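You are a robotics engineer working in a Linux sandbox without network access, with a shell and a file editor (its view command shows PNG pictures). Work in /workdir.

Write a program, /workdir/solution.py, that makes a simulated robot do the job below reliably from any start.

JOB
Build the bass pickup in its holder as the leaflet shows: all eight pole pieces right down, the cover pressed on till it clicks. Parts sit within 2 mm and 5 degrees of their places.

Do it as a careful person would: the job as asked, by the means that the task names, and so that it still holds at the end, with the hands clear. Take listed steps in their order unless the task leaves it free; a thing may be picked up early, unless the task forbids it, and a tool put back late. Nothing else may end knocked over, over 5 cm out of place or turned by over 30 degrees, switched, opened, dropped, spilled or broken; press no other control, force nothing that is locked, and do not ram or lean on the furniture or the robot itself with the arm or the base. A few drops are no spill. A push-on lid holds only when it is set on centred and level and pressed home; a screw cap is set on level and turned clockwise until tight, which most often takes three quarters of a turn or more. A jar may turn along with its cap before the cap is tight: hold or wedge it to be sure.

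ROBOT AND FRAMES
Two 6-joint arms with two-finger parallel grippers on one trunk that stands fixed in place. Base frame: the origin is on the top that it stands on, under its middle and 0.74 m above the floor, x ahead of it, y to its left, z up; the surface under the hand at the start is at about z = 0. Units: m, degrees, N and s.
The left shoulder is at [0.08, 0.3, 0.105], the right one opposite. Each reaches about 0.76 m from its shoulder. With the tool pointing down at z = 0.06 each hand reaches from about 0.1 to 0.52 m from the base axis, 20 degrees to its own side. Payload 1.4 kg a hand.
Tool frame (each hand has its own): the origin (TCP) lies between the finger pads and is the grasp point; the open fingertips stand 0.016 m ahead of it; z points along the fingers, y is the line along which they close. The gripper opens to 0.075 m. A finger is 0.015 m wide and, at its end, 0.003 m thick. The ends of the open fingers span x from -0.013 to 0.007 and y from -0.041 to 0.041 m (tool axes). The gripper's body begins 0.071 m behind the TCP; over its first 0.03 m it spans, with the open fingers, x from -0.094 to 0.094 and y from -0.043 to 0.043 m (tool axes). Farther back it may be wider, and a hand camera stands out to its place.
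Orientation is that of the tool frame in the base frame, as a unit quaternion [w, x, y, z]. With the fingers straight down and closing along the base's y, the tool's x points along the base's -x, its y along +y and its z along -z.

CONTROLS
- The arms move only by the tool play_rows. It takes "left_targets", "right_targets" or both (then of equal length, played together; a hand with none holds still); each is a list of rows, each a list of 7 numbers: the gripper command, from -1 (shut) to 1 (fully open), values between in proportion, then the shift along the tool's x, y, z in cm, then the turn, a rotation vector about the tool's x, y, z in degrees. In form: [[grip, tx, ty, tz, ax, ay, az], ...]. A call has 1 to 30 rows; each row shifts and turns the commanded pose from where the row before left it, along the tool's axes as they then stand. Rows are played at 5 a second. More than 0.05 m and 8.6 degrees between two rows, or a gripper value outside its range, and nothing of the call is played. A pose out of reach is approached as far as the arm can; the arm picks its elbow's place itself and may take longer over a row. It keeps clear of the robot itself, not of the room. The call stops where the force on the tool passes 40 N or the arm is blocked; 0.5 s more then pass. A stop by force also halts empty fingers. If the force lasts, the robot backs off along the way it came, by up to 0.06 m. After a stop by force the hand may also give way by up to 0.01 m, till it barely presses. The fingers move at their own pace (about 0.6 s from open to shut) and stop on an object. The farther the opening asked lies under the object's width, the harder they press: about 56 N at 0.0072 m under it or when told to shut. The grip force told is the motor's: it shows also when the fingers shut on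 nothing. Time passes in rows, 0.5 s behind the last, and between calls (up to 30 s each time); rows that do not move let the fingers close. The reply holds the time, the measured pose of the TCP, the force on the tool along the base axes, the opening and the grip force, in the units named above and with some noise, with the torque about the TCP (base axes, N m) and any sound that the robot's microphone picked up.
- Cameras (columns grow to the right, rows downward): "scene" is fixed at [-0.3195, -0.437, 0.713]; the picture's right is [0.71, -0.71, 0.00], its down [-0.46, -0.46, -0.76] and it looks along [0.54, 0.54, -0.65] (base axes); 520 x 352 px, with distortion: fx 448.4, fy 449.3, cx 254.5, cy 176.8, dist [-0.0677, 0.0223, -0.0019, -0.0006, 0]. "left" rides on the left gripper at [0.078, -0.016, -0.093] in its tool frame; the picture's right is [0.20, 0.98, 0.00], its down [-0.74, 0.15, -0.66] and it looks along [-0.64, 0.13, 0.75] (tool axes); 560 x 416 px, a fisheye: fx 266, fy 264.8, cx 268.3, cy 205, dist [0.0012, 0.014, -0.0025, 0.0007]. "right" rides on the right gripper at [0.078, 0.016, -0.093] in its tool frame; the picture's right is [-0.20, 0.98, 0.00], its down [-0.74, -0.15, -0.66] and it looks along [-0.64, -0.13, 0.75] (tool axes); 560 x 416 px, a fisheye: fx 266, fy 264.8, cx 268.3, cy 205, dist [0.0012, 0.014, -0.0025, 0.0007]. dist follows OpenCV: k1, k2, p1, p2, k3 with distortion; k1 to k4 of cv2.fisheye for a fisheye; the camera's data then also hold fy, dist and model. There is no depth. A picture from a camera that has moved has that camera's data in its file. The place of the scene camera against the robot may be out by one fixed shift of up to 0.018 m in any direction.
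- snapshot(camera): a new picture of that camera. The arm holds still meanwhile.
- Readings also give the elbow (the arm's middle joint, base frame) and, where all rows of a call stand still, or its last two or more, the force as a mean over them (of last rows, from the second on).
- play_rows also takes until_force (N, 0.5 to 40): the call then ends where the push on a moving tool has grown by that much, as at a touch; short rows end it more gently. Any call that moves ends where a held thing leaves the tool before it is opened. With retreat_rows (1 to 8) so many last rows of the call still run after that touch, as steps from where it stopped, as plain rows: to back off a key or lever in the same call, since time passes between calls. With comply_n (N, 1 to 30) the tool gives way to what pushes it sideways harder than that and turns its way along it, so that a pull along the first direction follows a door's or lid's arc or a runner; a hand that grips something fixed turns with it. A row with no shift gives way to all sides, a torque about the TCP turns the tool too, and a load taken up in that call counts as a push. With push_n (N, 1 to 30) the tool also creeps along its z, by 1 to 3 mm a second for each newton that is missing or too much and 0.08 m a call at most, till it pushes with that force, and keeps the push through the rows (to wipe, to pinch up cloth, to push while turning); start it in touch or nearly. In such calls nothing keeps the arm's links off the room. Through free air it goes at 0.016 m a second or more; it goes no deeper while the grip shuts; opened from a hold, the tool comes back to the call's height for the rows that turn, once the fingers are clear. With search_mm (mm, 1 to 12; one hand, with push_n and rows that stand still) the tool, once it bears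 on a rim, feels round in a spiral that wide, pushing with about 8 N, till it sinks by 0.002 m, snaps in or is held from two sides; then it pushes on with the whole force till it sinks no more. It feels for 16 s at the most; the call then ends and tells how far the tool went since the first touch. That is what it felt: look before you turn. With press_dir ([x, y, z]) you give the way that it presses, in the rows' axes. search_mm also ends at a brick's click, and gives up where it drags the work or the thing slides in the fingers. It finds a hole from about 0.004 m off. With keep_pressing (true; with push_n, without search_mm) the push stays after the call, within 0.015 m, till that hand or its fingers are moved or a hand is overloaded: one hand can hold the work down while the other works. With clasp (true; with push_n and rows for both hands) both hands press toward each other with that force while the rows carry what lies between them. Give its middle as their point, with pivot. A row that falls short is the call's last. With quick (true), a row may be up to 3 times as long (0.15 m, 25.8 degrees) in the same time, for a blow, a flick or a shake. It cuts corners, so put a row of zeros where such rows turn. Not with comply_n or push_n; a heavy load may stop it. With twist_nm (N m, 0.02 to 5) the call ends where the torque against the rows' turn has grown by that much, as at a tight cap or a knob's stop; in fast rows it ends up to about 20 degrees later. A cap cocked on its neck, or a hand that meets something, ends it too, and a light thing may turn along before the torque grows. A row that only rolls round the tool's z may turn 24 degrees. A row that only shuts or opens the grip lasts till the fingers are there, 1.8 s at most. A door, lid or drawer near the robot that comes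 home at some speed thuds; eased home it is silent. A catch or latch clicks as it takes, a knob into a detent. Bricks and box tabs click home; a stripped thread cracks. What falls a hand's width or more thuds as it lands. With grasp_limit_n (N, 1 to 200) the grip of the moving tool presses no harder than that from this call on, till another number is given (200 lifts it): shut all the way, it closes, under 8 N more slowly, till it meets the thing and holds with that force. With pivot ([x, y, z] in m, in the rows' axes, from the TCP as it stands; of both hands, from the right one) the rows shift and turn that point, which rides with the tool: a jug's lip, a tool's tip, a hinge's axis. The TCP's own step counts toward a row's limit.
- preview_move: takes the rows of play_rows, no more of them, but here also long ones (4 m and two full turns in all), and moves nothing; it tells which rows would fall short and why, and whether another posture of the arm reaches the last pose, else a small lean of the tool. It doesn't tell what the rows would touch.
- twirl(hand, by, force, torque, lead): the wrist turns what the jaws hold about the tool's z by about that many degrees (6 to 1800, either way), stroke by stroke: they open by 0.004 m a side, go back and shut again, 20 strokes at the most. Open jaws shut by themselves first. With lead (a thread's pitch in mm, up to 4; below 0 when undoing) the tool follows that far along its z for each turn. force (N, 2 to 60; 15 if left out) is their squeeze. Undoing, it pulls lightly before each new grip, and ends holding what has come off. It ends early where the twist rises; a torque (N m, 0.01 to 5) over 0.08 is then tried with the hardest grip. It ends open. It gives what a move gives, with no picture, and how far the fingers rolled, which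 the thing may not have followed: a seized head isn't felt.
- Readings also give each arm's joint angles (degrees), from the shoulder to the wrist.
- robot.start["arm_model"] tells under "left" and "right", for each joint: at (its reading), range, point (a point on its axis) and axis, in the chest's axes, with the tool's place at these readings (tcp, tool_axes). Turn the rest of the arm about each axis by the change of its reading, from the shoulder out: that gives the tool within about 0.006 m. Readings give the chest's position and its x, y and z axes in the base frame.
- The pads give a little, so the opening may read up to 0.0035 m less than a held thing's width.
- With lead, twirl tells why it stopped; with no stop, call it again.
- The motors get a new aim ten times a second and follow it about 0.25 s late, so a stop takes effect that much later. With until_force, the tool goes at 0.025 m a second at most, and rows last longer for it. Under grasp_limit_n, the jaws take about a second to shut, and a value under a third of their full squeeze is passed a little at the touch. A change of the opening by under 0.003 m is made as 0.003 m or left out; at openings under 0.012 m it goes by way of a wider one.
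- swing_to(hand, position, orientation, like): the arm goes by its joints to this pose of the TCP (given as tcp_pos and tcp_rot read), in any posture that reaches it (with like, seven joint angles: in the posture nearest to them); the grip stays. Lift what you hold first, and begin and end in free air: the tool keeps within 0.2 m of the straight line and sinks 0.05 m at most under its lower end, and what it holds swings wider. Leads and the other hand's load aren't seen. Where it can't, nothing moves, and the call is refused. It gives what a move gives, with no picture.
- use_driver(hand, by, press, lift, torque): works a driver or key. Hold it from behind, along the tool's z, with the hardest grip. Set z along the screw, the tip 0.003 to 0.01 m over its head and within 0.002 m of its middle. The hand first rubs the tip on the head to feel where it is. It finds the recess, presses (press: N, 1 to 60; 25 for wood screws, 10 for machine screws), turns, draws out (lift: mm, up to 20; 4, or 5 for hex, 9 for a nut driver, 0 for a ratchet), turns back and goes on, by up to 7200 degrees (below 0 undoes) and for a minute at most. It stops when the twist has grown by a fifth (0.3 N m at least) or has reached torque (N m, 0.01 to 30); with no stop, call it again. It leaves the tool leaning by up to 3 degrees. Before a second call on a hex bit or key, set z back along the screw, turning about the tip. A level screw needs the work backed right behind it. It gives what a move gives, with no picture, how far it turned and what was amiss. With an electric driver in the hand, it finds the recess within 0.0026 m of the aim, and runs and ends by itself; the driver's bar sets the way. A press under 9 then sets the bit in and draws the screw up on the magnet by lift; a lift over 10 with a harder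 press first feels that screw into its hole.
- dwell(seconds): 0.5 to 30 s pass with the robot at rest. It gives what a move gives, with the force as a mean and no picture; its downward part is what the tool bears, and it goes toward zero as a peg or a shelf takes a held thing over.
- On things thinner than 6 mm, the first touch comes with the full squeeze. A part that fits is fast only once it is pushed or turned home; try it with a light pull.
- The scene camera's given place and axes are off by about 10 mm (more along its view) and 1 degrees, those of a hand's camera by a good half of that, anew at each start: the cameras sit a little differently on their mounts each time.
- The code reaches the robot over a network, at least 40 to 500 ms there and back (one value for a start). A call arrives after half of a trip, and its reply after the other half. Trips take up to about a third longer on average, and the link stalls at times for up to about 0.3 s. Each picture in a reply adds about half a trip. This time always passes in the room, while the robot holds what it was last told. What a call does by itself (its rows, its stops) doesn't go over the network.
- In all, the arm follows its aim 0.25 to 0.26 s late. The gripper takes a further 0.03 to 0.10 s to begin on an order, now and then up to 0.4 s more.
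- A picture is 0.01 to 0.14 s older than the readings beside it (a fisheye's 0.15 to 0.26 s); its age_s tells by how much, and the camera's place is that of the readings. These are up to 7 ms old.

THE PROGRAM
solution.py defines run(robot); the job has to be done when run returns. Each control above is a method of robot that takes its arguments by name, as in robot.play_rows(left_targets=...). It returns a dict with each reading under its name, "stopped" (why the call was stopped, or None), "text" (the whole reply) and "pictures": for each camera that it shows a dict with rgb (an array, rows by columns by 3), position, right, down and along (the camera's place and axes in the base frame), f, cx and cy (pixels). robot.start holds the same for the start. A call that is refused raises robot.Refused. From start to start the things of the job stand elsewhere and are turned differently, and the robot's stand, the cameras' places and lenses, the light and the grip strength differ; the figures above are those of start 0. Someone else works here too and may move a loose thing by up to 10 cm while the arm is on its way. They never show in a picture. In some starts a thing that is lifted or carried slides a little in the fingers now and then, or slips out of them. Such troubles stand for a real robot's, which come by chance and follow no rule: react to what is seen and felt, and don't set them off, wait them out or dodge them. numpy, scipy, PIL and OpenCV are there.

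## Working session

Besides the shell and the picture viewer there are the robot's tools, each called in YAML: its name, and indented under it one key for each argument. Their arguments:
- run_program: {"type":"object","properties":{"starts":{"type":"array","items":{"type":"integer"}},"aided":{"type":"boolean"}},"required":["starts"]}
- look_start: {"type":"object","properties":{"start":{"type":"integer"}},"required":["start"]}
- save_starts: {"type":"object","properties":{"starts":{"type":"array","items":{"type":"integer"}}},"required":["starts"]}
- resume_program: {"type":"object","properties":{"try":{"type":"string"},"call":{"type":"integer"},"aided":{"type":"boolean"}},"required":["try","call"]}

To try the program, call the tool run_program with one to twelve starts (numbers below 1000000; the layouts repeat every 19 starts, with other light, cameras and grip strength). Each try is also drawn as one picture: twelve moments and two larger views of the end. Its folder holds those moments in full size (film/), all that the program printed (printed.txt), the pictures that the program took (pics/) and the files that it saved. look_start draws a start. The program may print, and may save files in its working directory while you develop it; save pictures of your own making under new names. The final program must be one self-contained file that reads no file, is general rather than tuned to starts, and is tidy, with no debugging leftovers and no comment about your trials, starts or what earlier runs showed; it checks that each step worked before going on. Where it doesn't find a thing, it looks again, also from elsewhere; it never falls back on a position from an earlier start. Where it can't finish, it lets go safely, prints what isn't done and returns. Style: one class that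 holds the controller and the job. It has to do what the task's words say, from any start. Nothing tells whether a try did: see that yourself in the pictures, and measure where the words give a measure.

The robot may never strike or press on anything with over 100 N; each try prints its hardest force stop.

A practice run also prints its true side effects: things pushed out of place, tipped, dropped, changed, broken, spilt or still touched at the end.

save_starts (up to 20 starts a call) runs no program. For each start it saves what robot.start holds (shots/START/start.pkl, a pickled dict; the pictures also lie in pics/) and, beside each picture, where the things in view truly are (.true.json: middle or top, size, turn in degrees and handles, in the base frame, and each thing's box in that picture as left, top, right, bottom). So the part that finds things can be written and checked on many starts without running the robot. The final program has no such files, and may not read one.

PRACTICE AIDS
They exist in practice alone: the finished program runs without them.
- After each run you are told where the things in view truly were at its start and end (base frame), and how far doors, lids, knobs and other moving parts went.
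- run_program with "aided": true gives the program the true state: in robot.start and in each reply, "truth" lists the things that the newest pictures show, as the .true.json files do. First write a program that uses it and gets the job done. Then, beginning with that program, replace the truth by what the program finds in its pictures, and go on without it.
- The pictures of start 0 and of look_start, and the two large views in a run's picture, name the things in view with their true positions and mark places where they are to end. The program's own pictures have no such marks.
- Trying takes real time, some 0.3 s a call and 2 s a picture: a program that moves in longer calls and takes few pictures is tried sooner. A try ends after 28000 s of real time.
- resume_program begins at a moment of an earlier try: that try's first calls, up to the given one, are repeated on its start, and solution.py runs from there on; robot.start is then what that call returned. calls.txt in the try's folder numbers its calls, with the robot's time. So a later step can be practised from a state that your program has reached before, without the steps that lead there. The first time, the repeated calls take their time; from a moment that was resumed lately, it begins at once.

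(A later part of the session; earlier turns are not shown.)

```bash
cd /workdir; ls -la . src dev tmp | head -120; wc -l src/* dev/*
```

```text
.:
total 44
drwxr-xr-x  9 agent agent 4096 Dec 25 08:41 .
drwxr-xr-x 22 root  root  4096 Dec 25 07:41 ..
drwxr-xr-x  2 agent agent 4096 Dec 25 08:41 dev
drwxr-xr-x  2 agent agent 4096 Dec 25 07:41 pics
drwxr-xr-x 27 agent agent 4096 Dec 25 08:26 runs
drwxr-xr-x 21 agent agent 4096 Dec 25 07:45 shots
-rw-r--r--  1 agent agent 5815 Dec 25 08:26 solution.py
drwxr-xr-x  2 agent agent 4096 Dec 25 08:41 src
drwxr-xr-x  3 agent agent 4096 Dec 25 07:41 start0
drwxr-xr-x  2 agent agent 4096 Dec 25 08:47 tmp

dev:
total 44
drwxr-xr-x 2 agent agent 4096 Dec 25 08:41 .
drwxr-xr-x 9 agent agent 4096 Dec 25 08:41 ..
-rw-r--r-- 1 agent agent  671 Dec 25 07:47 base0.py
-rw-r--r-- 1 agent agent 2812 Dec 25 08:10 base1.py
-rw-r--r-- 1 agent agent 2195 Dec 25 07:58 ctl1.py
-rw-r--r-- 1 agent agent  624 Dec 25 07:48 mont.py
-rw-r--r-- 1 agent agent 1971 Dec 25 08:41 off.py
-rw-r--r-- 1 agent agent 1030 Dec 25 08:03 util.py
-rw-r--r-- 1 agent agent 1574 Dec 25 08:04 vis0.py
-rw-r--r-- 1 agent agent 7517 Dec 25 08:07 vis1.py

src:
total 48
drwxr-xr-x 2 agent agent  4096 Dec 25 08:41 .
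drwxr-xr-x 9 agent agent  4096 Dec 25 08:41 ..
-rw-r--r-- 1 agent agent 18120 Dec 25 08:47 a_head.py
-rw-r--r-- 1 agent agent 17719 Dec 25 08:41 b_see.py

tmp:
total 242160
drwxr-xr-x 2 agent agent      4096 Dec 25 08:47 .
drwxr-xr-x 9 agent agent      4096 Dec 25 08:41 ..
-rw-r--r-- 1 agent agent   1884417 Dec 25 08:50 a.png
-rw-r--r-- 1 agent agent       783 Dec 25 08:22 a1.py
-rw-r--r-- 1 agent agent   2640729 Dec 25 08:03 b.png
-rw-r--r-- 1 agent agent      8591 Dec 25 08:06 ba.pkl
-rw-r--r-- 1 agent agent      8591 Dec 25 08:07 ba1.6.pkl
-rw-r--r-- 1 agent agent      8591 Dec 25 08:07 ba2.2.pkl
-rw-r--r-- 1 agent agent   2677882 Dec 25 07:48 c.png
-rw-r--r-- 1 agent agent      4933 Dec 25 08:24 f1.py
-rw-r--r-- 1 agent agent       829 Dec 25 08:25 f2.py
-rw-r--r-- 1 agent agent      3619 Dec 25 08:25 fing.pkl
-rw-r--r-- 1 agent agent      1620 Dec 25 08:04 g1.py
-rw-r--r-- 1 agent agent      3421 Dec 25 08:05 g2.py
-rw-r--r-- 1 agent agent      3922 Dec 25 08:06 g3.py
-rw-r--r-- 1 agent agent      1244 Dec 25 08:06 g4.py
-rw-r--r-- 1 agent agent      4000 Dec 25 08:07 g5.py
-rw-r--r-- 1 agent agent       913 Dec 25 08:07 h1.py
-rw-r--r-- 1 agent agent      2678 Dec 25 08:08 h2.py
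-rw-r--r-- 1 agent agent  10959325 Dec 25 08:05 init.pkl
-rw-r--r-- 1 agent agent      1523 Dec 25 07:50 k1.py
-rw-r--r-- 1 agent agent       336 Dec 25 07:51 k2.py
-rw-r--r-- 1 agent agent       377 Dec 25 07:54 k3.py
-rw-r--r-- 1 agent agent       750 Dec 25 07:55 k4.py
-rw-r--r-- 1 agent agent       853 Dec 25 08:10 k5.py
-rw-r--r-- 1 agent agent   2620175 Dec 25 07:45 m0.png
-rw-r--r-- 1 agent agent   2468109 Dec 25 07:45 m9.png
-rw-r--r-- 1 agent agent       395 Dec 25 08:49 o0
-rw-r--r-- 1 agent agent       355 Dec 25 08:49 o1
-rw-r--r-- 1 agent agent   1862962 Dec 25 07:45 s0.png
-rw-r--r-- 1 agent agent      1640 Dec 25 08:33 s1.py
-rw-r--r-- 1 agent agent       505 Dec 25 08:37 s2.py
-rw-r--r-- 1 agent agent 212678158 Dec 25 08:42 sv.pkl
-rw-r--r-- 1 agent agent       678 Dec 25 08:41 t1.py
-rw-r--r-- 1 agent agent      1658 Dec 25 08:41 t2.py
-rw-r--r-- 1 agent agent       873 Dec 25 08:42 t3.py
-rw-r--r-- 1 agent agent       203 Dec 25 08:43 t4.py
-rw-r--r-- 1 agent agent      2399 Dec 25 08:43 u1.py
-rw-r--r-- 1 agent agent   2658004 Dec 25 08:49 u1_0.pkl
-rw-r--r-- 1 agent agent   2267297 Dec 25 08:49 u1_1.pkl
-rw-r--r-- 1 agent agent   5064594 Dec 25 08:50 u2.pkl
-rw-r--r-- 1 agent agent      1503 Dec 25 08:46 u2.py
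-rw-r--r-- 1 agent agent      1353 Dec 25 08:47 u3.py
-rw-r--r-- 1 agent agent       260 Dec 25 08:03 v1.py
-rw-r--r-- 1 agent agent       310 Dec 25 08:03 v2.py
-rw-r--r-- 1 agent agent       252 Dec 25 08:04 v3.py
  389 src/a_head.py
  338 src/b_see.py
   18 dev/base0.py
   64 dev/base1.py
   44 dev/ctl1.py
   13 dev/mont.py
   37 dev/off.py
   21 dev/util.py
   26 dev/vis0.py
  120 dev/vis1.py
 1070 total
```

```bash
cd /workdir; cat src/a_head.py
```

```text
"""Builds the bass pickup in its holder: baseplate, two coils, eight pole pieces, cover.

The arms are soft and their readings are off, so everything is steered by the hand cameras.
One Kalman filter holds the arms' errors, the cameras' mounts and the pose of every thing; it
is fed by fitting each thing's edges to the pictures.  Lengths are in metres and angles in
radians unless they are written with MM or DEG.  A thing's frame lies in the middle of its
foot, with x along its long side.
"""
from types import SimpleNamespace as Record

import cv2
import numpy as np
from scipy.ndimage import gaussian_filter1d
from scipy.spatial.transform import Rotation

MM, DEG = 0.001, np.pi / 180
QUADRANTS = np.array([(1, 1), (-1, 1), (1, -1), (-1, -1)])


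# ---------------------------------------------------------------- rigid motions

def turn(axis, angle):
    """Rotation matrix about the x (0), y (1) or z (2) axis."""
    i, j = (axis + 1) % 3, (axis + 2) % 3
    matrix = np.eye(3)
    matrix[i, i] = matrix[j, j] = np.cos(angle)
    matrix[j, i] = np.sin(angle)
    matrix[i, j] = -matrix[j, i]
    return matrix


def frame(position=(0, 0, 0), axes=np.eye(3)):
    pose = np.eye(4)
    pose[:3, :3], pose[:3, 3] = axes, position
    return pose


def level(x, y, z, yaw):
    return frame((x, y, z), turn(2, yaw))


def inverse(pose):
    return frame(-pose[:3, :3].T @ pose[:3, 3], pose[:3, :3].T)


def moved(pose, points):
    return points @ pose[:3, :3].T + pose[:3, 3]


def from_twist(twist):
    return frame(twist[:3], cv2.Rodrigues(np.array(twist[3:], float))[0])


def to_twist(pose):
    return np.r_[pose[:3, 3], Rotation.from_matrix(pose[:3, :3]).as_rotvec()]


def yaw_of(pose):
    return np.arctan2(pose[1, 0], pose[0, 0])


def raised(pose, height):
    return frame((0, 0, height)) @ pose


def spread(shift, angle):
    """Standard deviations of a twist, given in millimetres and degrees."""
    return np.r_[np.ones(3) * shift * MM, np.ones(3) * angle * DEG]


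# ---------------------------------------------------------------- the arms

DOWN = np.diag([-1.0, 1.0, -1.0])
UPPER_ARM, FOREARM, WRIST = 0.264, np.array([0.245, 0, 0.06]), 0.074
HAND = np.array([0.044, 0, 0.1663])
JOINT_LOW = np.array([-148, -88, -88, -178, -88, -118]) * DEG
JOINT_HIGH = np.array([148, 118, 85, -2, 88, 118]) * DEG
FRICTION = np.array([0.5, 1.35, 0.9, 1.2, 0.88, 0.8]) * DEG      # how far a joint trails its command
BACKLASH = np.array([0.19, 0.08, 0.04, 0.15, 0.11, 0.09]) * DEG
STIFFNESS = np.array([80.0, 80.0, 80.0, 10.0, 10.0, 10.0])       # N m per radian
TIP, FULL_OPENING = 0.016, 0.075

# An arm's part of the filter's state.
OFFSET, PLAY, SAG, DRIFT, FOOT, MOUNT = (np.arange(6) + 6 * k for k in range(6))
DRIFT_SIZE = np.array([0.06, 0.06, 0.06, 0.1, 0.08, 0.08]) * DEG
ARM_SPREAD = np.r_[np.array([1.0, 1.5, 1.5, 2.0, 2.0, 2.0]) * DEG, 0.3 * BACKLASH + 0.02 * DEG,
                   np.array([0.0, 0.2, 0.3, 1.0, 1.0, 0.3]) * DEG, DRIFT_SIZE,
                   spread((2, 2, 5), (1, 1.2, 0.2)), spread((4, 4, 7), 0.5)]


def forward(base, joints):
    axes = turn(2, joints[0])
    position = base + axes[:, 0] * 0.02
    for angle, link in zip(joints[1:4], ((0, 0, UPPER_ARM), FOREARM, (0, 0, -WRIST))):
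        axes = axes @ turn(1, angle)
        position = position + axes @ link
    axes = axes @ turn(0, joints[4]) @ turn(2, joints[5]) @ DOWN
    return frame(position + axes @ HAND, axes)


def backward(base, pose):
    """Joint angles for a tool pose; None if it is out of reach."""
    wrist = pose[:3, 3] - pose[:3, :3] @ HAND - base
    swing = np.arctan2(wrist[1], wrist[0])
    axes = turn(2, -swing) @ pose[:3, :3] @ DOWN
    pitch = np.arctan2(axes[0, 2], axes[2, 2])
    out = np.hypot(wrist[0], wrist[1]) - 0.02 + WRIST * np.sin(pitch)
    up = wrist[2] + WRIST * np.cos(pitch)
    fore = np.linalg.norm(FOREARM)
    cosine = (out ** 2 + up ** 2 - UPPER_ARM ** 2 - fore ** 2) / (2 * UPPER_ARM * fore)
    if abs(cosine) > 1:
        return None
    bend = np.arccos(cosine)
    shoulder = np.arctan2(out, up) - np.arctan2(fore * np.sin(bend), UPPER_ARM + fore * cosine)
    elbow = bend - np.arctan2(FOREARM[0], FOREARM[2])
    return np.array([swing, shoulder, elbow, pitch - shoulder - elbow,
                     -np.arcsin(axes[1, 2]), np.arctan2(axes[1, 0], axes[1, 1])])


def jacobian(base, joints):
    """Shift and turn of the tool, in base axes, per radian of each joint."""
    pose = forward(base, joints)
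    columns = []
    for step in np.eye(6) * 1e-6:
        other = forward(base, joints + step)
        spin = other[:3, :3] @ pose[:3, :3].T
        columns.append(np.r_[other[:3, 3] - pose[:3, 3], spin[2, 1], spin[0, 2], spin[1, 0]])
    return np.array(columns).T * 1e6


def gravity_load(base, joints):
    """Rough measure of the weight that each joint bears."""
    motion = jacobian(base, joints)
    hand = forward(base, joints)[:3, :3] @ (-0.044, 0, -0.13)
    load = motion[2] + np.cross(hand, (0, 0, 1)) @ motion[3:]
    load[1] -= 0.2 * np.sin(joints[1])
    return 10 * load


def joint_margin(joints):
    return -np.pi if joints is None else min((joints - JOINT_LOW).min(), (JOINT_HIGH - joints).min())


def hand_pose(position, yaw=0.0, lean=0.0):
    """Tool pointing down, facing along yaw, its fingers leaning forward by lean."""
    return frame(position, turn(2, yaw) @ turn(1, -lean) @ DOWN)


# ---------------------------------------------------------------- edge models
# A model is a table of edge samples.  Each has a point, a tangent, an outward direction, the
# side from which it is seen (1 from outside, -1 from inside, 0 always) and colour weights
# under which the inside is the brighter (all zero: any change of colour will do).

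POINT, TANGENT, OUTWARD, SIDE, COLOUR = slice(0, 3), slice(3, 6), slice(6, 9), 9, slice(10, 13)
WARM, BRIGHT, ANY = np.array([1.0, 0, -1.0]), np.array([0.4, 0.45, 0.15]), np.zeros(3)
DARK, BROWN, LIT = np.array([-0.1, -0.3, -0.6]), np.array([0.3, 0, -1.0]), np.array([0.2, 0.2, 0.8])


def samples(points, tangents, outward, side, colour):
    table = np.zeros((len(points), 13))
    table[:, POINT], table[:, TANGENT], table[:, OUTWARD] = np.array(points) * MM, tangents, outward
    table[:, SIDE], table[:, COLOUR] = side, colour
    return table


def flat_edges(points, outward, z, side, colour):
    """Level edges, given for one quadrant and mirrored into all four."""
    points = (QUADRANTS[:, None] * points).reshape(-1, 2)
    outward = (QUADRANTS[:, None] * outward).reshape(-1, 2)
    outward = np.c_[outward, np.zeros(len(points))]
    return samples(np.c_[points, np.full(len(points), z)], np.cross((0, 0, 1), outward), outward, side, colour)


def straight(start, end, z, count, side, colour):
    along = np.subtract(end, start) / np.linalg.norm(np.subtract(end, start))
    points = np.linspace(start + 1.2 * along, end - 1.2 * along, count)
    return flat_edges(points, np.tile((along[1], -along[0]), (count, 1)), z, side, colour)


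def arc(centre, radius, z, count, side, colour, sweep=360):
    angles = (np.arange(count) + 0.5) * sweep * DEG / count
    outward = np.c_[np.cos(angles), np.sin(angles)]
    return flat_edges(centre + radius * outward, outward, z, side, colour)


def outline(a, b, radius, z, side, colour):
    """A rounded rectangle of half sizes a and b."""
    parts = [straight((a - radius, b), (0, b), z, round((a - radius) / 3.5), side, colour)]
    if b - radius > 4:
        parts.append(straight((a, 0), (a, b - radius), z, round((b - radius) / 3), side, colour))
    if radius:
        parts.append(arc((a - radius, b - radius), radius, z, round(radius / 1.7), side, colour, 90))
    return np.vstack(parts)


def board_edges(a, b, height):
    return np.vstack([outline(a, b, 0, height, -1, WARM), outline(a, b, 0, height, 1, LIT), outline(a, b, 0, 0, 1, BROWN)])


def nest_edges(z_notch, z_rim, side):
    return np.vstack([straight((27.9, 21), (0, 21), z_notch, 8, side, -WARM),
                      straight((27.9, 27.9), (27.9, 21), z_notch, 3, side, -WARM),
                      straight((53.55, 30.9), (27.9, 30.9), z_rim, 8, side, -WARM),
                      straight((53.55, 0), (53.55, 30.9), z_rim, 10, side, -WARM)])


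def pole_edges(eye):
    """A pole's rims, and its two flanks as they are seen from eye."""
    table = [arc((0, 0), 4.6, 21, 4, 0, ANY, 90), arc((0, 0), 4.7, 0.2, 4, 1, ANY, 90)]
    flank = np.cross((0, 0, 1), eye) / np.hypot(eye[0], eye[1])
    for outward in (flank, -flank):
        points = 4.75 * outward + np.outer(np.linspace(1.5, 19.5, 9), (0, 0, 1))
        table.append(samples(points, (0, 0, 1), outward, 0, ANY))
    return np.vstack(table)


FINGER_OUTER = np.array([(7, 2.95, 16), (7.2, 7.7, -11.5), (7.4, 22.8, -48)])
FINGER_INNER = np.array([(7, 0, 16), (-4.5, 0, 16), (-20.4, 0.13, -2.4), (-40.3, 1.7, -23.7), (-56.6, 2.75, -41.8)])


def finger_edges(opening):
    """Outline of both fingers in the tool frame; the inner edges show only when they are wide apart."""
    runs = [(*FINGER_OUTER[:2], 8, (0, 1, 0)), (*FINGER_OUTER[1:], 12, (0, 1, 0)),
            (FINGER_INNER[0], FINGER_OUTER[0], 1, (0, 0, 1))]
    if opening > 0.045:
        runs += [(*FINGER_INNER[k:k + 2], count, (0, -1, 0)) for k, count in enumerate((2, 6, 6, 5))]
    table = []
    for start, end, count, outward in runs:
        share = (np.arange(count) + 1) / (count + 1)
        points = start + np.outer(share, end - start) + (0, opening / 2 / MM, 0)
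        for mirror in np.array([(1, 1, 1), (1, -1, 1)]):
            table.append(samples(points * mirror, (end - start) * mirror / np.linalg.norm(end - start),
                                 outward * mirror, 0, DARK))
    return np.vstack(table)


def box(a, b, z0, z1, x0=None):
    return np.array([(-a if x0 is None else x0, -b, z0), (a, b, z1)]) * MM


def kind(count, size, rests, edges, colour, boxes=()):
    """count: how many there are; size: half length, half width, height; rests: heights it is found at."""
    return Record(count=count, size=np.array(size) * MM, rests=np.array(rests) * MM, colour=colour,
                  edges=np.vstack(edges) if edges else None, boxes=list(boxes))


KINDS = {
    "holder": kind(1, (84.3, 49.5, 12), [0], [
        board_edges(84.3, 49.5, 12),
        nest_edges(12, 12, 1), nest_edges(21.9, 25.35, -1), arc((72.7, 37.9), 4.15, 12.3, 10, 0, -WARM)], "wood",
        [box(53.55, 21, 12, 21.9), box(53.55, 30.9, 12, 24.4, 27.9), box(-27.9, 30.9, 12, 24.4, -53.55)]),
    "block": kind(1, (72.5, 39.8, 11), [0], [
        board_edges(72.5, 39.8, 11),
        *[arc((x, 22), 5.4, 11, 8, 0, (-1, 0, 0.5)) for x in (18, 54)]], "wood"),
    "coil": kind(2, (44.85, 11.05, 14), [0], [
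        outline(44.85, 11.05, 9.15, 14, -1, (0.55, 0.45, 0)), outline(44.85, 11.05, 9.15, 13.5, 1, (0.55, 0.45, 0)),
        *[arc((x, 0), 4.92, 14, 8, 0, -BRIGHT, 180) for x in (9.5, 28.5)],
        arc((40.45, 0), 1.7, 14, 3, 0, -BRIGHT, 180)], "cream"),
    "cover": kind(1, (48.6, 26.65, 18), [0], [
        outline(48.2, 26.25, 4.9, 18, -1, DARK), outline(48.6, 26.65, 5.3, 0, 1, DARK),
        *[arc((x, 12), 5.37, 18.1, 10, 0, ANY) for x in (9.5, 28.5)]], "black"),
    "plate": kind(1, (48.85, 26.55, 2.6), [18, 0], [
        outline(48.85, 26.55, 4.9, 2.6, -1, (0.5, 0.5, -1)), outline(48.85, 26.55, 4.9, 0, 1, (0.5, 0.5, -1))], "brass"),
    "pole": kind(8, (4.75, 4.75, 21), [0], None, "steel"),
}


# ---------------------------------------------------------------- pictures

def project(lens, points):
    """Pixels of points given in a fisheye camera's frame."""
    off_axis = np.hypot(points[..., 0], points[..., 1]) + 1e-12
    angle = np.arctan2(off_axis, points[..., 2])
    scale = angle * np.polyval([*lens["dist"][::-1], 1], angle * angle) / off_axis
    return np.stack([lens["f"] * scale * points[..., 0] + lens["cx"],
                     lens["fy"] * scale * points[..., 1] + lens["cy"]], -1)


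def camera_pose(picture):
    left, _, right = np.linalg.svd(np.array([picture["right"], picture["down"], picture["along"]]).T)
    return frame(picture["position"], left @ right)


def pick_pixels(image, pixels, mode=cv2.INTER_LINEAR):
    pixels = pixels.astype(np.float32)
    return cv2.remap(image, pixels[..., 0], pixels[..., 1], mode)


def hidden(points, eye, bounds, slack=0.0004):
    """Which points a box hides from the eye."""
    rays = eye - points + 1e-12
    near, far = (bounds[0] + slack - points) / rays, (bounds[1] - slack - points) / rays
    return np.maximum(np.minimum(near, far).max(1), 0) < np.minimum(np.maximum(near, far).min(1), 1)


def edge_pixels(lens, pose, edges):
    """Pixel, tangent and outward normal of each edge sample."""
    points = edges[:, POINT]
    pixels = project(lens, moved(pose, points))
    along = project(lens, moved(pose, points + 1e-4 * edges[:, TANGENT])) - pixels
    outward = project(lens, moved(pose, points + 1e-4 * edges[:, OUTWARD])) - pixels
    along /= np.linalg.norm(along, axis=1, keepdims=True) + 1e-12
    normals = along[:, ::-1] * (1, -1)
    return pixels, along, normals * np.where((normals * outward).sum(1) < 0, -1, 1)[:, None]


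def edge_motion(lens, pose, points, normals):
    """Pixels that each sample moves along its normal per unit of a twist of its thing."""
    pixels = project(lens, moved(pose, points))
    shift = np.stack([((project(lens, moved(pose, points + step)) - pixels) * normals).sum(1)
                      for step in np.eye(3) * 1e-6], 1) * 1e6
    return np.c_[shift, np.cross(points, shift)]


def find_edges(shot, pose, edges, reach):
    """The likeliest edge within reach pixels of each sample: its pixel, normal and strength."""
    pixels, along, normals = edge_pixels(shot.lens, pose, edges)
    steps = np.arange(-reach - 3, reach + 3.01, 0.5)
    scan = pixels[:, None] + steps[:, None] * normals[:, None]
    profile = sum(pick_pixels(shot.light, scan + k * along[:, None], cv2.INTER_CUBIC) for k in (-0.8, 0, 0.8)) / 3
    change = -2 * gaussian_filter1d(profile, 1.6, axis=1, order=1)
    weights = edges[:, None, COLOUR]
    slope = np.where(weights.any(2), (change * weights).sum(2), np.linalg.norm(change, axis=2) / np.sqrt(3))
    peaks = np.zeros(slope.shape, bool)
    peaks[:, 6:-6] = (slope[:, 6:-6] >= slope[:, 5:-7]) & (slope[:, 6:-6] > slope[:, 7:-5])
    merit = np.where(peaks, slope * np.exp(-0.5 * (steps / (1.1 * reach)) ** 2), 0)
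    rows, best = np.arange(len(edges)), merit.argmax(1).clip(1)
    before, top, after = (slope[rows, best + k] for k in (-1, 0, 1))
    offset = steps[best] + (0.25 * (before - after) / np.minimum(before - 2 * top + after, -1e-9)).clip(-0.5, 0.5)
    brightness = profile[rows, best].mean(1) + 1
    strength = np.where(merit[rows, best] > 0, top / (0.7 + 0.02 * brightness), 0)
    return pixels + offset[:, None] * normals, normals, strength, np.tanh(4 * change[rows, best].mean(1) / brightness)


def fit_edges(shot, pose, edges, prior):
    """Fits a model to a picture, starting from pose with the covariance prior.

    A seventh unknown lets the bright side of all edges swell.  Gives the pose in the camera's
    frame, the edges' information matrix and remaining pull there, and the share of the samples
    that found their edge."""
    points = edges[:, POINT]
    motion = edge_motion(shot.lens, pose, points, edge_pixels(shot.lens, pose, edges)[2])
    doubt = np.sqrt(np.percentile(((motion @ prior) * motion).sum(1), 80))
    stiffness, guess = np.diag([0.0] * 6 + [0.25 ** -2]), np.zeros(7)
    stiffness[:6, :6] = np.linalg.inv(prior)
    for reach in [r for r in (12, 8, 5) if r < 4 * doubt] + [3, 2, 1.5]:
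        current = pose @ from_twist(guess[:6])
        found, normals, strength, swell = find_edges(shot, current, edges, reach)
        trust = ramp(strength, 0.75, 2.25)
        motion = np.c_[edge_motion(shot.lens, current, points, normals), swell]
        for scale in max(reach / 4, 0.4) * np.array([2.5, 1.5, 1, 1, 1]):
            pixels = project(shot.lens, moved(pose @ from_twist(guess[:6]), points))
            miss = ((found - pixels) * normals).sum(1) - swell * guess[6]
            weighted = motion.T * trust / (scale ** 2 + miss ** 2) * min(1, 60 / len(edges))
            information, pull = weighted @ motion, weighted @ miss
            step = np.linalg.solve(information + stiffness, pull - stiffness @ guess)
            guess = guess + step
    pull = pull - information @ step
    coupling = information[:6, 6] / (information[6, 6] + stiffness[6, 6])
    return Record(pose=pose @ from_twist(guess[:6]), information=information[:6, :6] - np.outer(coupling, information[6, :6]),
                  pull=pull[:6], match=float(np.mean((abs(miss) < 0.7) * trust)), count=len(edges), edges=edges, swell=guess[6])


def ramp(values, start, end):
    return np.clip((values - start) / (end - start), 0, 1)


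def colour_map(tint, colour):
    """How much each pixel looks like a material; tint is the log colour against the table's."""
    warmth, lightness = tint[..., 0] - tint[..., 2], tint.mean(-1)
    wood = ramp(warmth, 0.6, 0.95)
    cream = ramp(tint[..., 0], 0.25, 0.5) * ramp(warmth, 0.15, 0.35) * ramp(lightness, -0.05, 0.15)
    return {"wood": wood, "cream": cream, "brass": np.maximum(wood, cream),
            "black": ramp(lightness, -0.35, -0.7)}[colour]


def footprint_kernel(name, yaw, cell):
    """Template that answers to a thing's top in a map of its colour."""
    a, b, _ = KINDS[name].size
    grid = np.arange(-round((np.hypot(a, b) + 0.014) / cell), round((np.hypot(a, b) + 0.014) / cell) + 1) * cell
    along = abs(grid[:, None] * np.cos(yaw) + grid * np.sin(yaw))
    across = abs(grid * np.cos(yaw) - grid[:, None] * np.sin(yaw))
    outside = np.maximum(along - a, across - b)
    inside, around = outside < 0, (outside > 0.002) & (outside < 0.013)
    if name == "holder":
        nest = (along < 0.05) & (across < 0.022)
        inside &= (along > 0.056) | (across > 0.033)
        return (inside / inside.sum() - 0.5 * around / around.sum() - 0.5 * nest / nest.sum()).astype(np.float32)
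    return (inside / inside.sum() - around / around.sum()).astype(np.float32)
```

```bash
cd /workdir; cat src/b_see.py
```

```text
class PickupBuilder:
    """The controller and the job."""

    def __init__(self, robot):
        self.robot = robot
        self.state, self.cov = np.zeros(0), np.zeros((0, 0))
        self.things = []
        self.arms = [self.new_arm("left", 1), self.new_arm("right", -1)]
        self.read(robot.start)
        for arm in self.arms:
            arm.mount = inverse(forward(arm.base, arm.joints)) @ camera_pose(robot.start["pictures"][arm.name])

    def new_arm(self, name, side):
        return Record(name=name, side=side, base=np.array([0.06, 0.3 * side, 0.105]), slots=self.new_slots(ARM_SPREAD),
                      joints=None, command=None, flank=np.zeros(6), friction=FRICTION.copy(), grip=1.0,
                      held=None, mount_known=False)

    # ------------------------------------------------------------ the filter

    def new_slots(self, deviations):
        old = len(self.state)
        self.state = np.r_[self.state, np.zeros(len(deviations))]
        self.cov = np.pad(self.cov, (0, len(deviations)))
        self.cov[old:, old:] = np.diag(deviations ** 2)
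        return np.arange(old, len(self.state))

    def set_pose(self, thing, pose, deviations, arm=None):
        """Starts a thing's estimate afresh, in the table's frame or in an arm's tool frame."""
        thing.origin, thing.arm = pose, arm
        self.state[thing.slots] = self.cov[thing.slots, :] = self.cov[:, thing.slots] = 0
        self.cov[thing.slots, thing.slots] = deviations ** 2

    def add_thing(self, name, pose):
        thing = Record(name=name, kind=KINDS[name], slots=self.new_slots(np.zeros(6)), seat=None, sightings=0)
        self.set_pose(thing, pose, spread((40, 40, 0.15), (0.15, 0.15, 20)))
        self.things.append(thing)
        return thing

    def note_joints(self, arm, joints):
        """Takes over new joint readings; an error learnt at one place fades as the joint moves on."""
        flank = arm.flank if arm.command is None else np.tanh((arm.command - joints) / (0.25 * DEG))
        if arm.joints is not None:
            keep = np.exp(-abs(joints - arm.joints) / (12 * DEG) - 0.1 * abs(flank - arm.flank) - 0.005)
            slots = arm.slots[DRIFT]
            self.state[slots] *= keep
            self.cov[slots, :] *= keep[:, None]
            self.cov[:, slots] *= keep
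            self.cov[slots, slots] += (1 - keep ** 2) * DRIFT_SIZE ** 2
        arm.joints, arm.flank, arm.load = joints, flank, gravity_load(arm.base, joints)

    def read(self, reply):
        for arm in self.arms:
            a = np.array(reply[arm.name + "_joint angles"])
            joints = np.array([-arm.side * a[0], a[1], a[3] - 90, a[4] - 90, arm.side * (a[5] - 90), arm.side * a[6]]) * DEG
            # The tool's place is told more finely than the angles are.
            motion = jacobian(arm.base, joints)[:3]
            miss = reply[arm.name + "_tcp_pos"] - forward(arm.base, joints)[:3, 3]
            self.note_joints(arm, joints + motion.T @ np.linalg.solve(motion @ motion.T + 0.027 * np.eye(3), miss))
            arm.opening = reply[arm.name + "_gripper_width"]
            arm.force = np.array(reply[arm.name + "_contact_force"])

    def joint_error(self, arm, state, flank, load):
        """True joint angles less their readings."""
        own = state[arm.slots]
        return own[OFFSET] + own[DRIFT] - (BACKLASH + own[PLAY]) * flank + own[SAG] * load

    def foot(self, arm, state):
        """How the whole arm stands against the table."""
        return frame(arm.base) @ from_twist(state[arm.slots[FOOT]]) @ frame(-arm.base)

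    def tool(self, arm, state=None):
        """Where the tool truly is."""
        state = self.state if state is None else state
        joints = arm.joints + self.joint_error(arm, state, arm.flank, arm.load)
        return self.foot(arm, state) @ forward(arm.base, joints)

    def mount(self, arm, state=None):
        return arm.mount @ from_twist((self.state if state is None else state)[arm.slots[MOUNT]])

    def camera(self, arm):
        return self.tool(arm) @ self.mount(arm)

    def own_pose(self, thing, state=None):
        """A thing's pose on the table or, if it is held, in the tool frame."""
        return thing.origin @ from_twist((self.state if state is None else state)[thing.slots])

    def pose(self, thing):
        return self.tool(thing.arm) @ self.own_pose(thing) if thing.arm else self.own_pose(thing)

    def view_model(self, arm, thing):
        """The pose of a thing (None: of the tool) in an arm's camera as a function of the state."""
        def model(state):
            pose = inverse(self.mount(arm, state))
            if thing and not thing.arm:
                pose = pose @ inverse(self.tool(arm, state))
            return pose @ self.own_pose(thing, state) if thing else pose
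        slots = arm.slots if thing and not thing.arm else arm.slots[MOUNT]
        return model, np.r_[slots, thing.slots] if thing else slots

    @staticmethod
    def linearise(model, slots, state):
        pose = model(state)
        back, columns = inverse(pose), []
        for slot in slots:
            nudged = state.copy()
            nudged[slot] += 1e-6
            change = back @ model(nudged)
            columns.append((*change[:3, 3], change[2, 1], change[0, 2], change[1, 0]))
        return pose, np.array(columns).T * 1e6

    def expect(self, arm, thing):
        """Expected pose in the camera, and its covariance."""
        model, slots = self.view_model(arm, thing)
        pose, slope = self.linearise(model, slots, self.state)
        return pose, slope @ self.cov[np.ix_(slots, slots)] @ slope.T + np.diag(spread(0.15, 0.15) ** 2)

    def fuse(self, model, slots, fit):
        """Iterated Kalman update with a fitted pose."""
        soften = np.linalg.inv(np.eye(6) + fit.information * spread(0.1, 0.12) ** 2)
        information, start = soften @ fit.information, self.state
        for _ in range(3):
            pose, slope = self.linearise(model, slots, self.state)
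            miss = to_twist(inverse(pose) @ fit.pose)
            cross = self.cov[:, slots] @ slope.T
            gain = cross @ np.linalg.inv(np.eye(6) + information @ slope @ cross[slots])
            self.state = start + gain @ (information @ (miss + slope @ (self.state - start)[slots]) + soften @ fit.pull)
            if np.linalg.norm(miss[:3]) < 3 * MM and np.linalg.norm(miss[3:]) < 1.5 * DEG:
                break
        self.cov -= gain @ information @ cross.T
        self.cov = (self.cov + self.cov.T) / 2

    # ------------------------------------------------------------ seeing

    def look(self, arm):
        """Takes a picture and brings all estimates up to date; returns the things seen."""
        return self.study(arm, self.robot.snapshot(camera=arm.name)["pictures"][arm.name])

    def study(self, arm, picture):
        self.note_joints(arm, backward(arm.base, camera_pose(picture) @ inverse(arm.mount)))
        rgb = np.asarray(picture["rgb"], np.float32)
        shot = Record(arm=arm, lens=picture, rgb=rgb, light=136 * (rgb / 200) ** 2.2, fits={})
        if arm.opening > 0.018 and not arm.held:
            self.see_fingers(shot)
        shot.clear = self.clear_pixels(shot)
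        shot.tint = self.tint(shot)
        self.track_all(shot)
        for name, sort in KINDS.items():
            known = [thing for thing in self.things if thing.name == name]
            if len(known) < sort.count or any(self.is_overdue(shot, thing) for thing in known):
                for fit in self.detect(shot, name):
                    self.take_in(shot, name, fit)
        lost = [thing for thing in self.things if self.is_overdue(shot, thing) and self.is_located(shot, thing)]
        dbg('study', self, shot, lost)
        self.things = [thing for thing in self.things if not any(thing is other for other in lost)]
        return shot

    def see_fingers(self, shot):
        """The fingers' outline tells where the camera sits on the hand."""
        arm, edges = shot.arm, finger_edges(shot.arm.opening)
        pose, prior = self.expect(arm, None)
        if not arm.mount_known:
            image = cv2.GaussianBlur(np.log(shot.light @ -DARK.astype(np.float32) + 3), (0, 0), 2.5)
            slopes = np.dstack([cv2.Sobel(image, -1, 1, 0), cv2.Sobel(image, -1, 0, 1)])
            shifts = np.mgrid[-10:11, -8:9, -10:11].reshape(3, -1).T * 1.5 * MM
            pixels = project(shot.lens, moved(pose, edges[:, POINT] + shifts[:, None]))
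            merit = (pick_pixels(slopes, pixels) * edge_pixels(shot.lens, pose, edges)[2]).sum(2).clip(-1, 1).sum(1)
            pose, prior = pose @ frame(shifts[merit.argmax()]), np.diag(spread(2, 0.6) ** 2)
        fit = fit_edges(shot, pose, edges, prior)
        dbg('fingers', self, shot, fit)
        if fit.match > 0.6:
            self.fuse(*self.view_model(arm, None), fit)
            arm.mount_known = True

    def clear_pixels(self, shot):
        """Pixels that neither the lens's rim nor the hand covers."""
        lens, arm = shot.lens, shot.arm
        clear = np.zeros(shot.rgb.shape[:2], np.uint8)
        cv2.circle(clear, (round(lens["cx"]), round(lens["cy"])), round(1.08 * lens["f"]), 1, -1)
        hulls = [np.array([(x, y, z) for x in (-94, 12) for y in (-50, 50) for z in (-59, -100)])]
        for mirror in (1, -1):
            for part in ([*FINGER_OUTER[:2], *FINGER_INNER[:3], (7.2, 0, -11.5)],
                         [*FINGER_OUTER[1:], *FINGER_INNER[2:], (7.2, 0, -11.5), (8, 28, -60), (8, 0, -60), (-75, 3, -60)]):
                hulls.append((np.array(part) + (0, arm.opening / 2 / MM, 0)) * (1, mirror, 1))
        for hull in hulls:
            points = np.linspace(hull[:, None], hull[None], 6).reshape(-1, 3) * MM
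            pixels = project(lens, moved(inverse(self.mount(arm)), points))
            cv2.fillConvexPoly(clear, cv2.convexHull(pixels.round().astype(np.int32)), 0)
        return cv2.erode(clear, np.ones((5, 5), np.uint8), borderValue=0)

    def top_view(self, shot, image, z, cell, half):
        """An image as seen from above on the plane at height z: grid points, values, and which are in view."""
        camera = self.camera(shot.arm)
        middle = camera[:2, 3] + camera[:2, 2] * 0.5 * half
        steps = np.arange(-half, half, cell)
        points = np.dstack([*np.meshgrid(middle[0] + steps, middle[1] + steps, indexing="ij"), np.full((len(steps),) * 2, z)])
        pixels = project(shot.lens, moved(inverse(camera), points))
        return points, pick_pixels(image, pixels), pick_pixels(shot.clear, pixels, cv2.INTER_NEAREST) > 0

    def tint(self, shot):
        """Log colours against the table's, which is the common cool colour below the hand."""
        logs = np.log(cv2.GaussianBlur(shot.rgb, (0, 0), 0.7) + 8)
        _, values, seen = self.top_view(shot, logs, 0, 0.004, 0.25)
        values = values[seen]
        warmth = values[:, 0] - values[:, 2]
        return logs - np.median(values[warmth < np.percentile(warmth, 5) + 0.15], axis=0)

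    def visible_edges(self, shot, name, pose, thing=None):
        """The samples of a model that the camera can see, and their share of all that face it."""
        eye, sort = inverse(pose)[:3, 3], KINDS[name]
        edges = pole_edges(eye) if name == "pole" else sort.edges
        facing = np.sign(((eye - edges[:, POINT]) * edges[:, OUTWARD]).sum(1))
        keep = (edges[:, SIDE] == 0) | (edges[:, SIDE] == facing)
        for bounds in sort.boxes:
            keep &= ~hidden(edges[:, POINT], eye, bounds)
        edges = edges[keep]
        points = moved(pose, edges[:, POINT])
        keep = pick_pixels(shot.clear, project(shot.lens, points)[None], cv2.INTER_NEAREST)[0] > 0
        if keep.any():
            camera = self.camera(shot.arm)
            for other in self.things:
                if other is not thing and (thing or other.name != name):
                    to_other = inverse(self.pose(other)) @ camera
                    a, b, height = other.kind.size
                    for bounds in [np.array([(-a, -b, 0), (a, b, height)]), *other.kind.boxes]:
                        keep &= ~hidden(moved(to_other, points), to_other[:3, 3], bounds)
        return edges[keep], keep.mean()

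    def in_view(self, shot, thing):
        """Share of a thing's edges that the picture should show."""
        if thing.arm not in (None, shot.arm):
            return 0
        pose = inverse(self.camera(shot.arm)) @ self.pose(thing)
        if np.linalg.norm(pose[:3, 3]) > (0.3 if thing.name == "pole" else 0.38):
            return 0
        return self.visible_edges(shot, thing.name, pose, thing)[1]

    def is_overdue(self, shot, thing):
        """A loose thing that should show plainly, but was not seen."""
        return (id(thing) not in shot.fits and not thing.arm and thing.seat is None
                and self.in_view(shot, thing) > 0.75)

    def is_located(self, shot, thing):
        return thing.name != "holder" and np.trace(self.expect(shot.arm, thing)[1][:3, :3]) < (3 * MM) ** 2

    def track_all(self, shot):
        for thing in sorted(self.things, key=lambda thing: -thing.kind.size[0]):
            if id(thing) not in shot.fits and self.in_view(shot, thing) > 0.2:
                self.track(shot, thing)

    def track(self, shot, thing):
        pose, prior = self.expect(shot.arm, thing)
        if np.trace(prior[:3, :3]) > ((3 if thing.name == "pole" else 8) * MM) ** 2:
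            return
        edges = self.visible_edges(shot, thing.name, pose, thing)[0]
        fit = fit_edges(shot, pose, edges, 2 * prior)
        miss = to_twist(inverse(pose) @ fit.pose)
        fit.surprise = miss @ np.linalg.solve(prior, miss)
        dbg('track', self, shot, thing, fit)
        if fit.match > 0.5 and fit.surprise < 60:
            self.accept(shot, thing, fit)

    def accept(self, shot, thing, fit):
        self.fuse(*self.view_model(shot.arm, thing), fit)
        shot.fits[id(thing)] = fit
        thing.sightings += 1

    def detect(self, shot, name):
        """Searches the whole picture for things of a kind; yields their fits."""
        if name == "pole":
            return
        sort, cell = KINDS[name], 0.0025
        for rest in sort.rests:
            points, tint, seen = self.top_view(shot, shot.tint, rest + sort.size[2], cell, 0.28)
            image = ((2 * colour_map(tint, sort.colour) - 1) * seen).astype(np.float32)
            yaws = np.arange(0, 180, 7.5) * DEG
            answers = np.array([cv2.filter2D(image, -1, footprint_kernel(name, yaw, cell), borderType=cv2.BORDER_CONSTANT)
                                for yaw in yaws])
            best = answers.max(0)
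            for _ in range(sort.count + 2):
                i, j = np.unravel_index(best.argmax(), best.shape)
                if best[i, j] < 0.9:
                    break
                guess = level(*points[i, j, :2], rest, yaws[answers[:, i, j].argmax()])
                score = best[i, j]  #D
                best[np.linalg.norm(points - points[i, j], axis=2) < 0.02 + sort.size[1]] = 0
                fit = self.verify(shot, name, guess)
                dbg('detect', self, shot, name, guess, score, fit)
                if fit and fit.match > 0.7:
                    fit.rest = rest
                    yield fit

    def verify(self, shot, name, guess):
        """Fits a model near a guessed pose; None if that place is taken or mostly out of view."""
        for thing in self.things:
            inside = abs(moved(inverse(self.pose(thing)), guess[:3, 3])[:2]) < thing.kind.size[:2]
            if inside.all() and id(thing) in shot.fits and not thing.arm:
                return None
        doubt = spread((6, 6, 6), (2.5, 2.5, 5)) if not shot.fits else spread((4, 4, 1), (0.5, 0.5, 5))
        best = None
        for shift in (0, 0.007, -0.007):
            pose = inverse(self.camera(shot.arm)) @ guess @ frame((shift, 0, 0))
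            for scale in (1, 0.5):
                edges, share = self.visible_edges(shot, name, pose)
                if share < 0.6:
                    return best
                fit = fit_edges(shot, pose, edges, np.diag(doubt * scale) ** 2)
                pose = fit.pose
            if not best or fit.match > best.match:
                best = fit
            if best.match > 0.9:
                break
        return best

    def take_in(self, shot, name, fit):
        """Ties a find to the known thing that it agrees with, or else enters it as new."""
        unseen = [thing for thing in self.things
                  if thing.name == name and id(thing) not in shot.fits and not thing.arm and thing.seat is None]
        for thing in unseen:
            pose, prior = self.expect(shot.arm, thing)
            if pose[:3, 0] @ fit.pose[:3, 0] < 0:
                flip = np.array([-1, -1, 1, -1, -1, 1])
                fit.pose = fit.pose @ level(0, 0, 0, np.pi)
                fit.information, fit.pull = fit.information * np.outer(flip, flip), fit.pull * flip
            miss = to_twist(inverse(pose) @ fit.pose)
            if name == "holder" or miss @ np.linalg.solve(prior + np.diag(spread(1.5, 1.5) ** 2), miss) < 25:
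                break
        else:
            pose = self.camera(shot.arm) @ fit.pose
            if sum(thing.name == name for thing in self.things) >= KINDS[name].count:
                if not unseen:
                    return
                gone = min(unseen, key=lambda thing: np.linalg.norm(self.pose(thing)[:3, 3] - pose[:3, 3]))
                self.things = [thing for thing in self.things if thing is not gone]
            thing = self.add_thing(name, level(*pose[:2, 3], fit.rest, yaw_of(pose)))
        self.accept(shot, thing, fit)
        self.track_all(shot)
```

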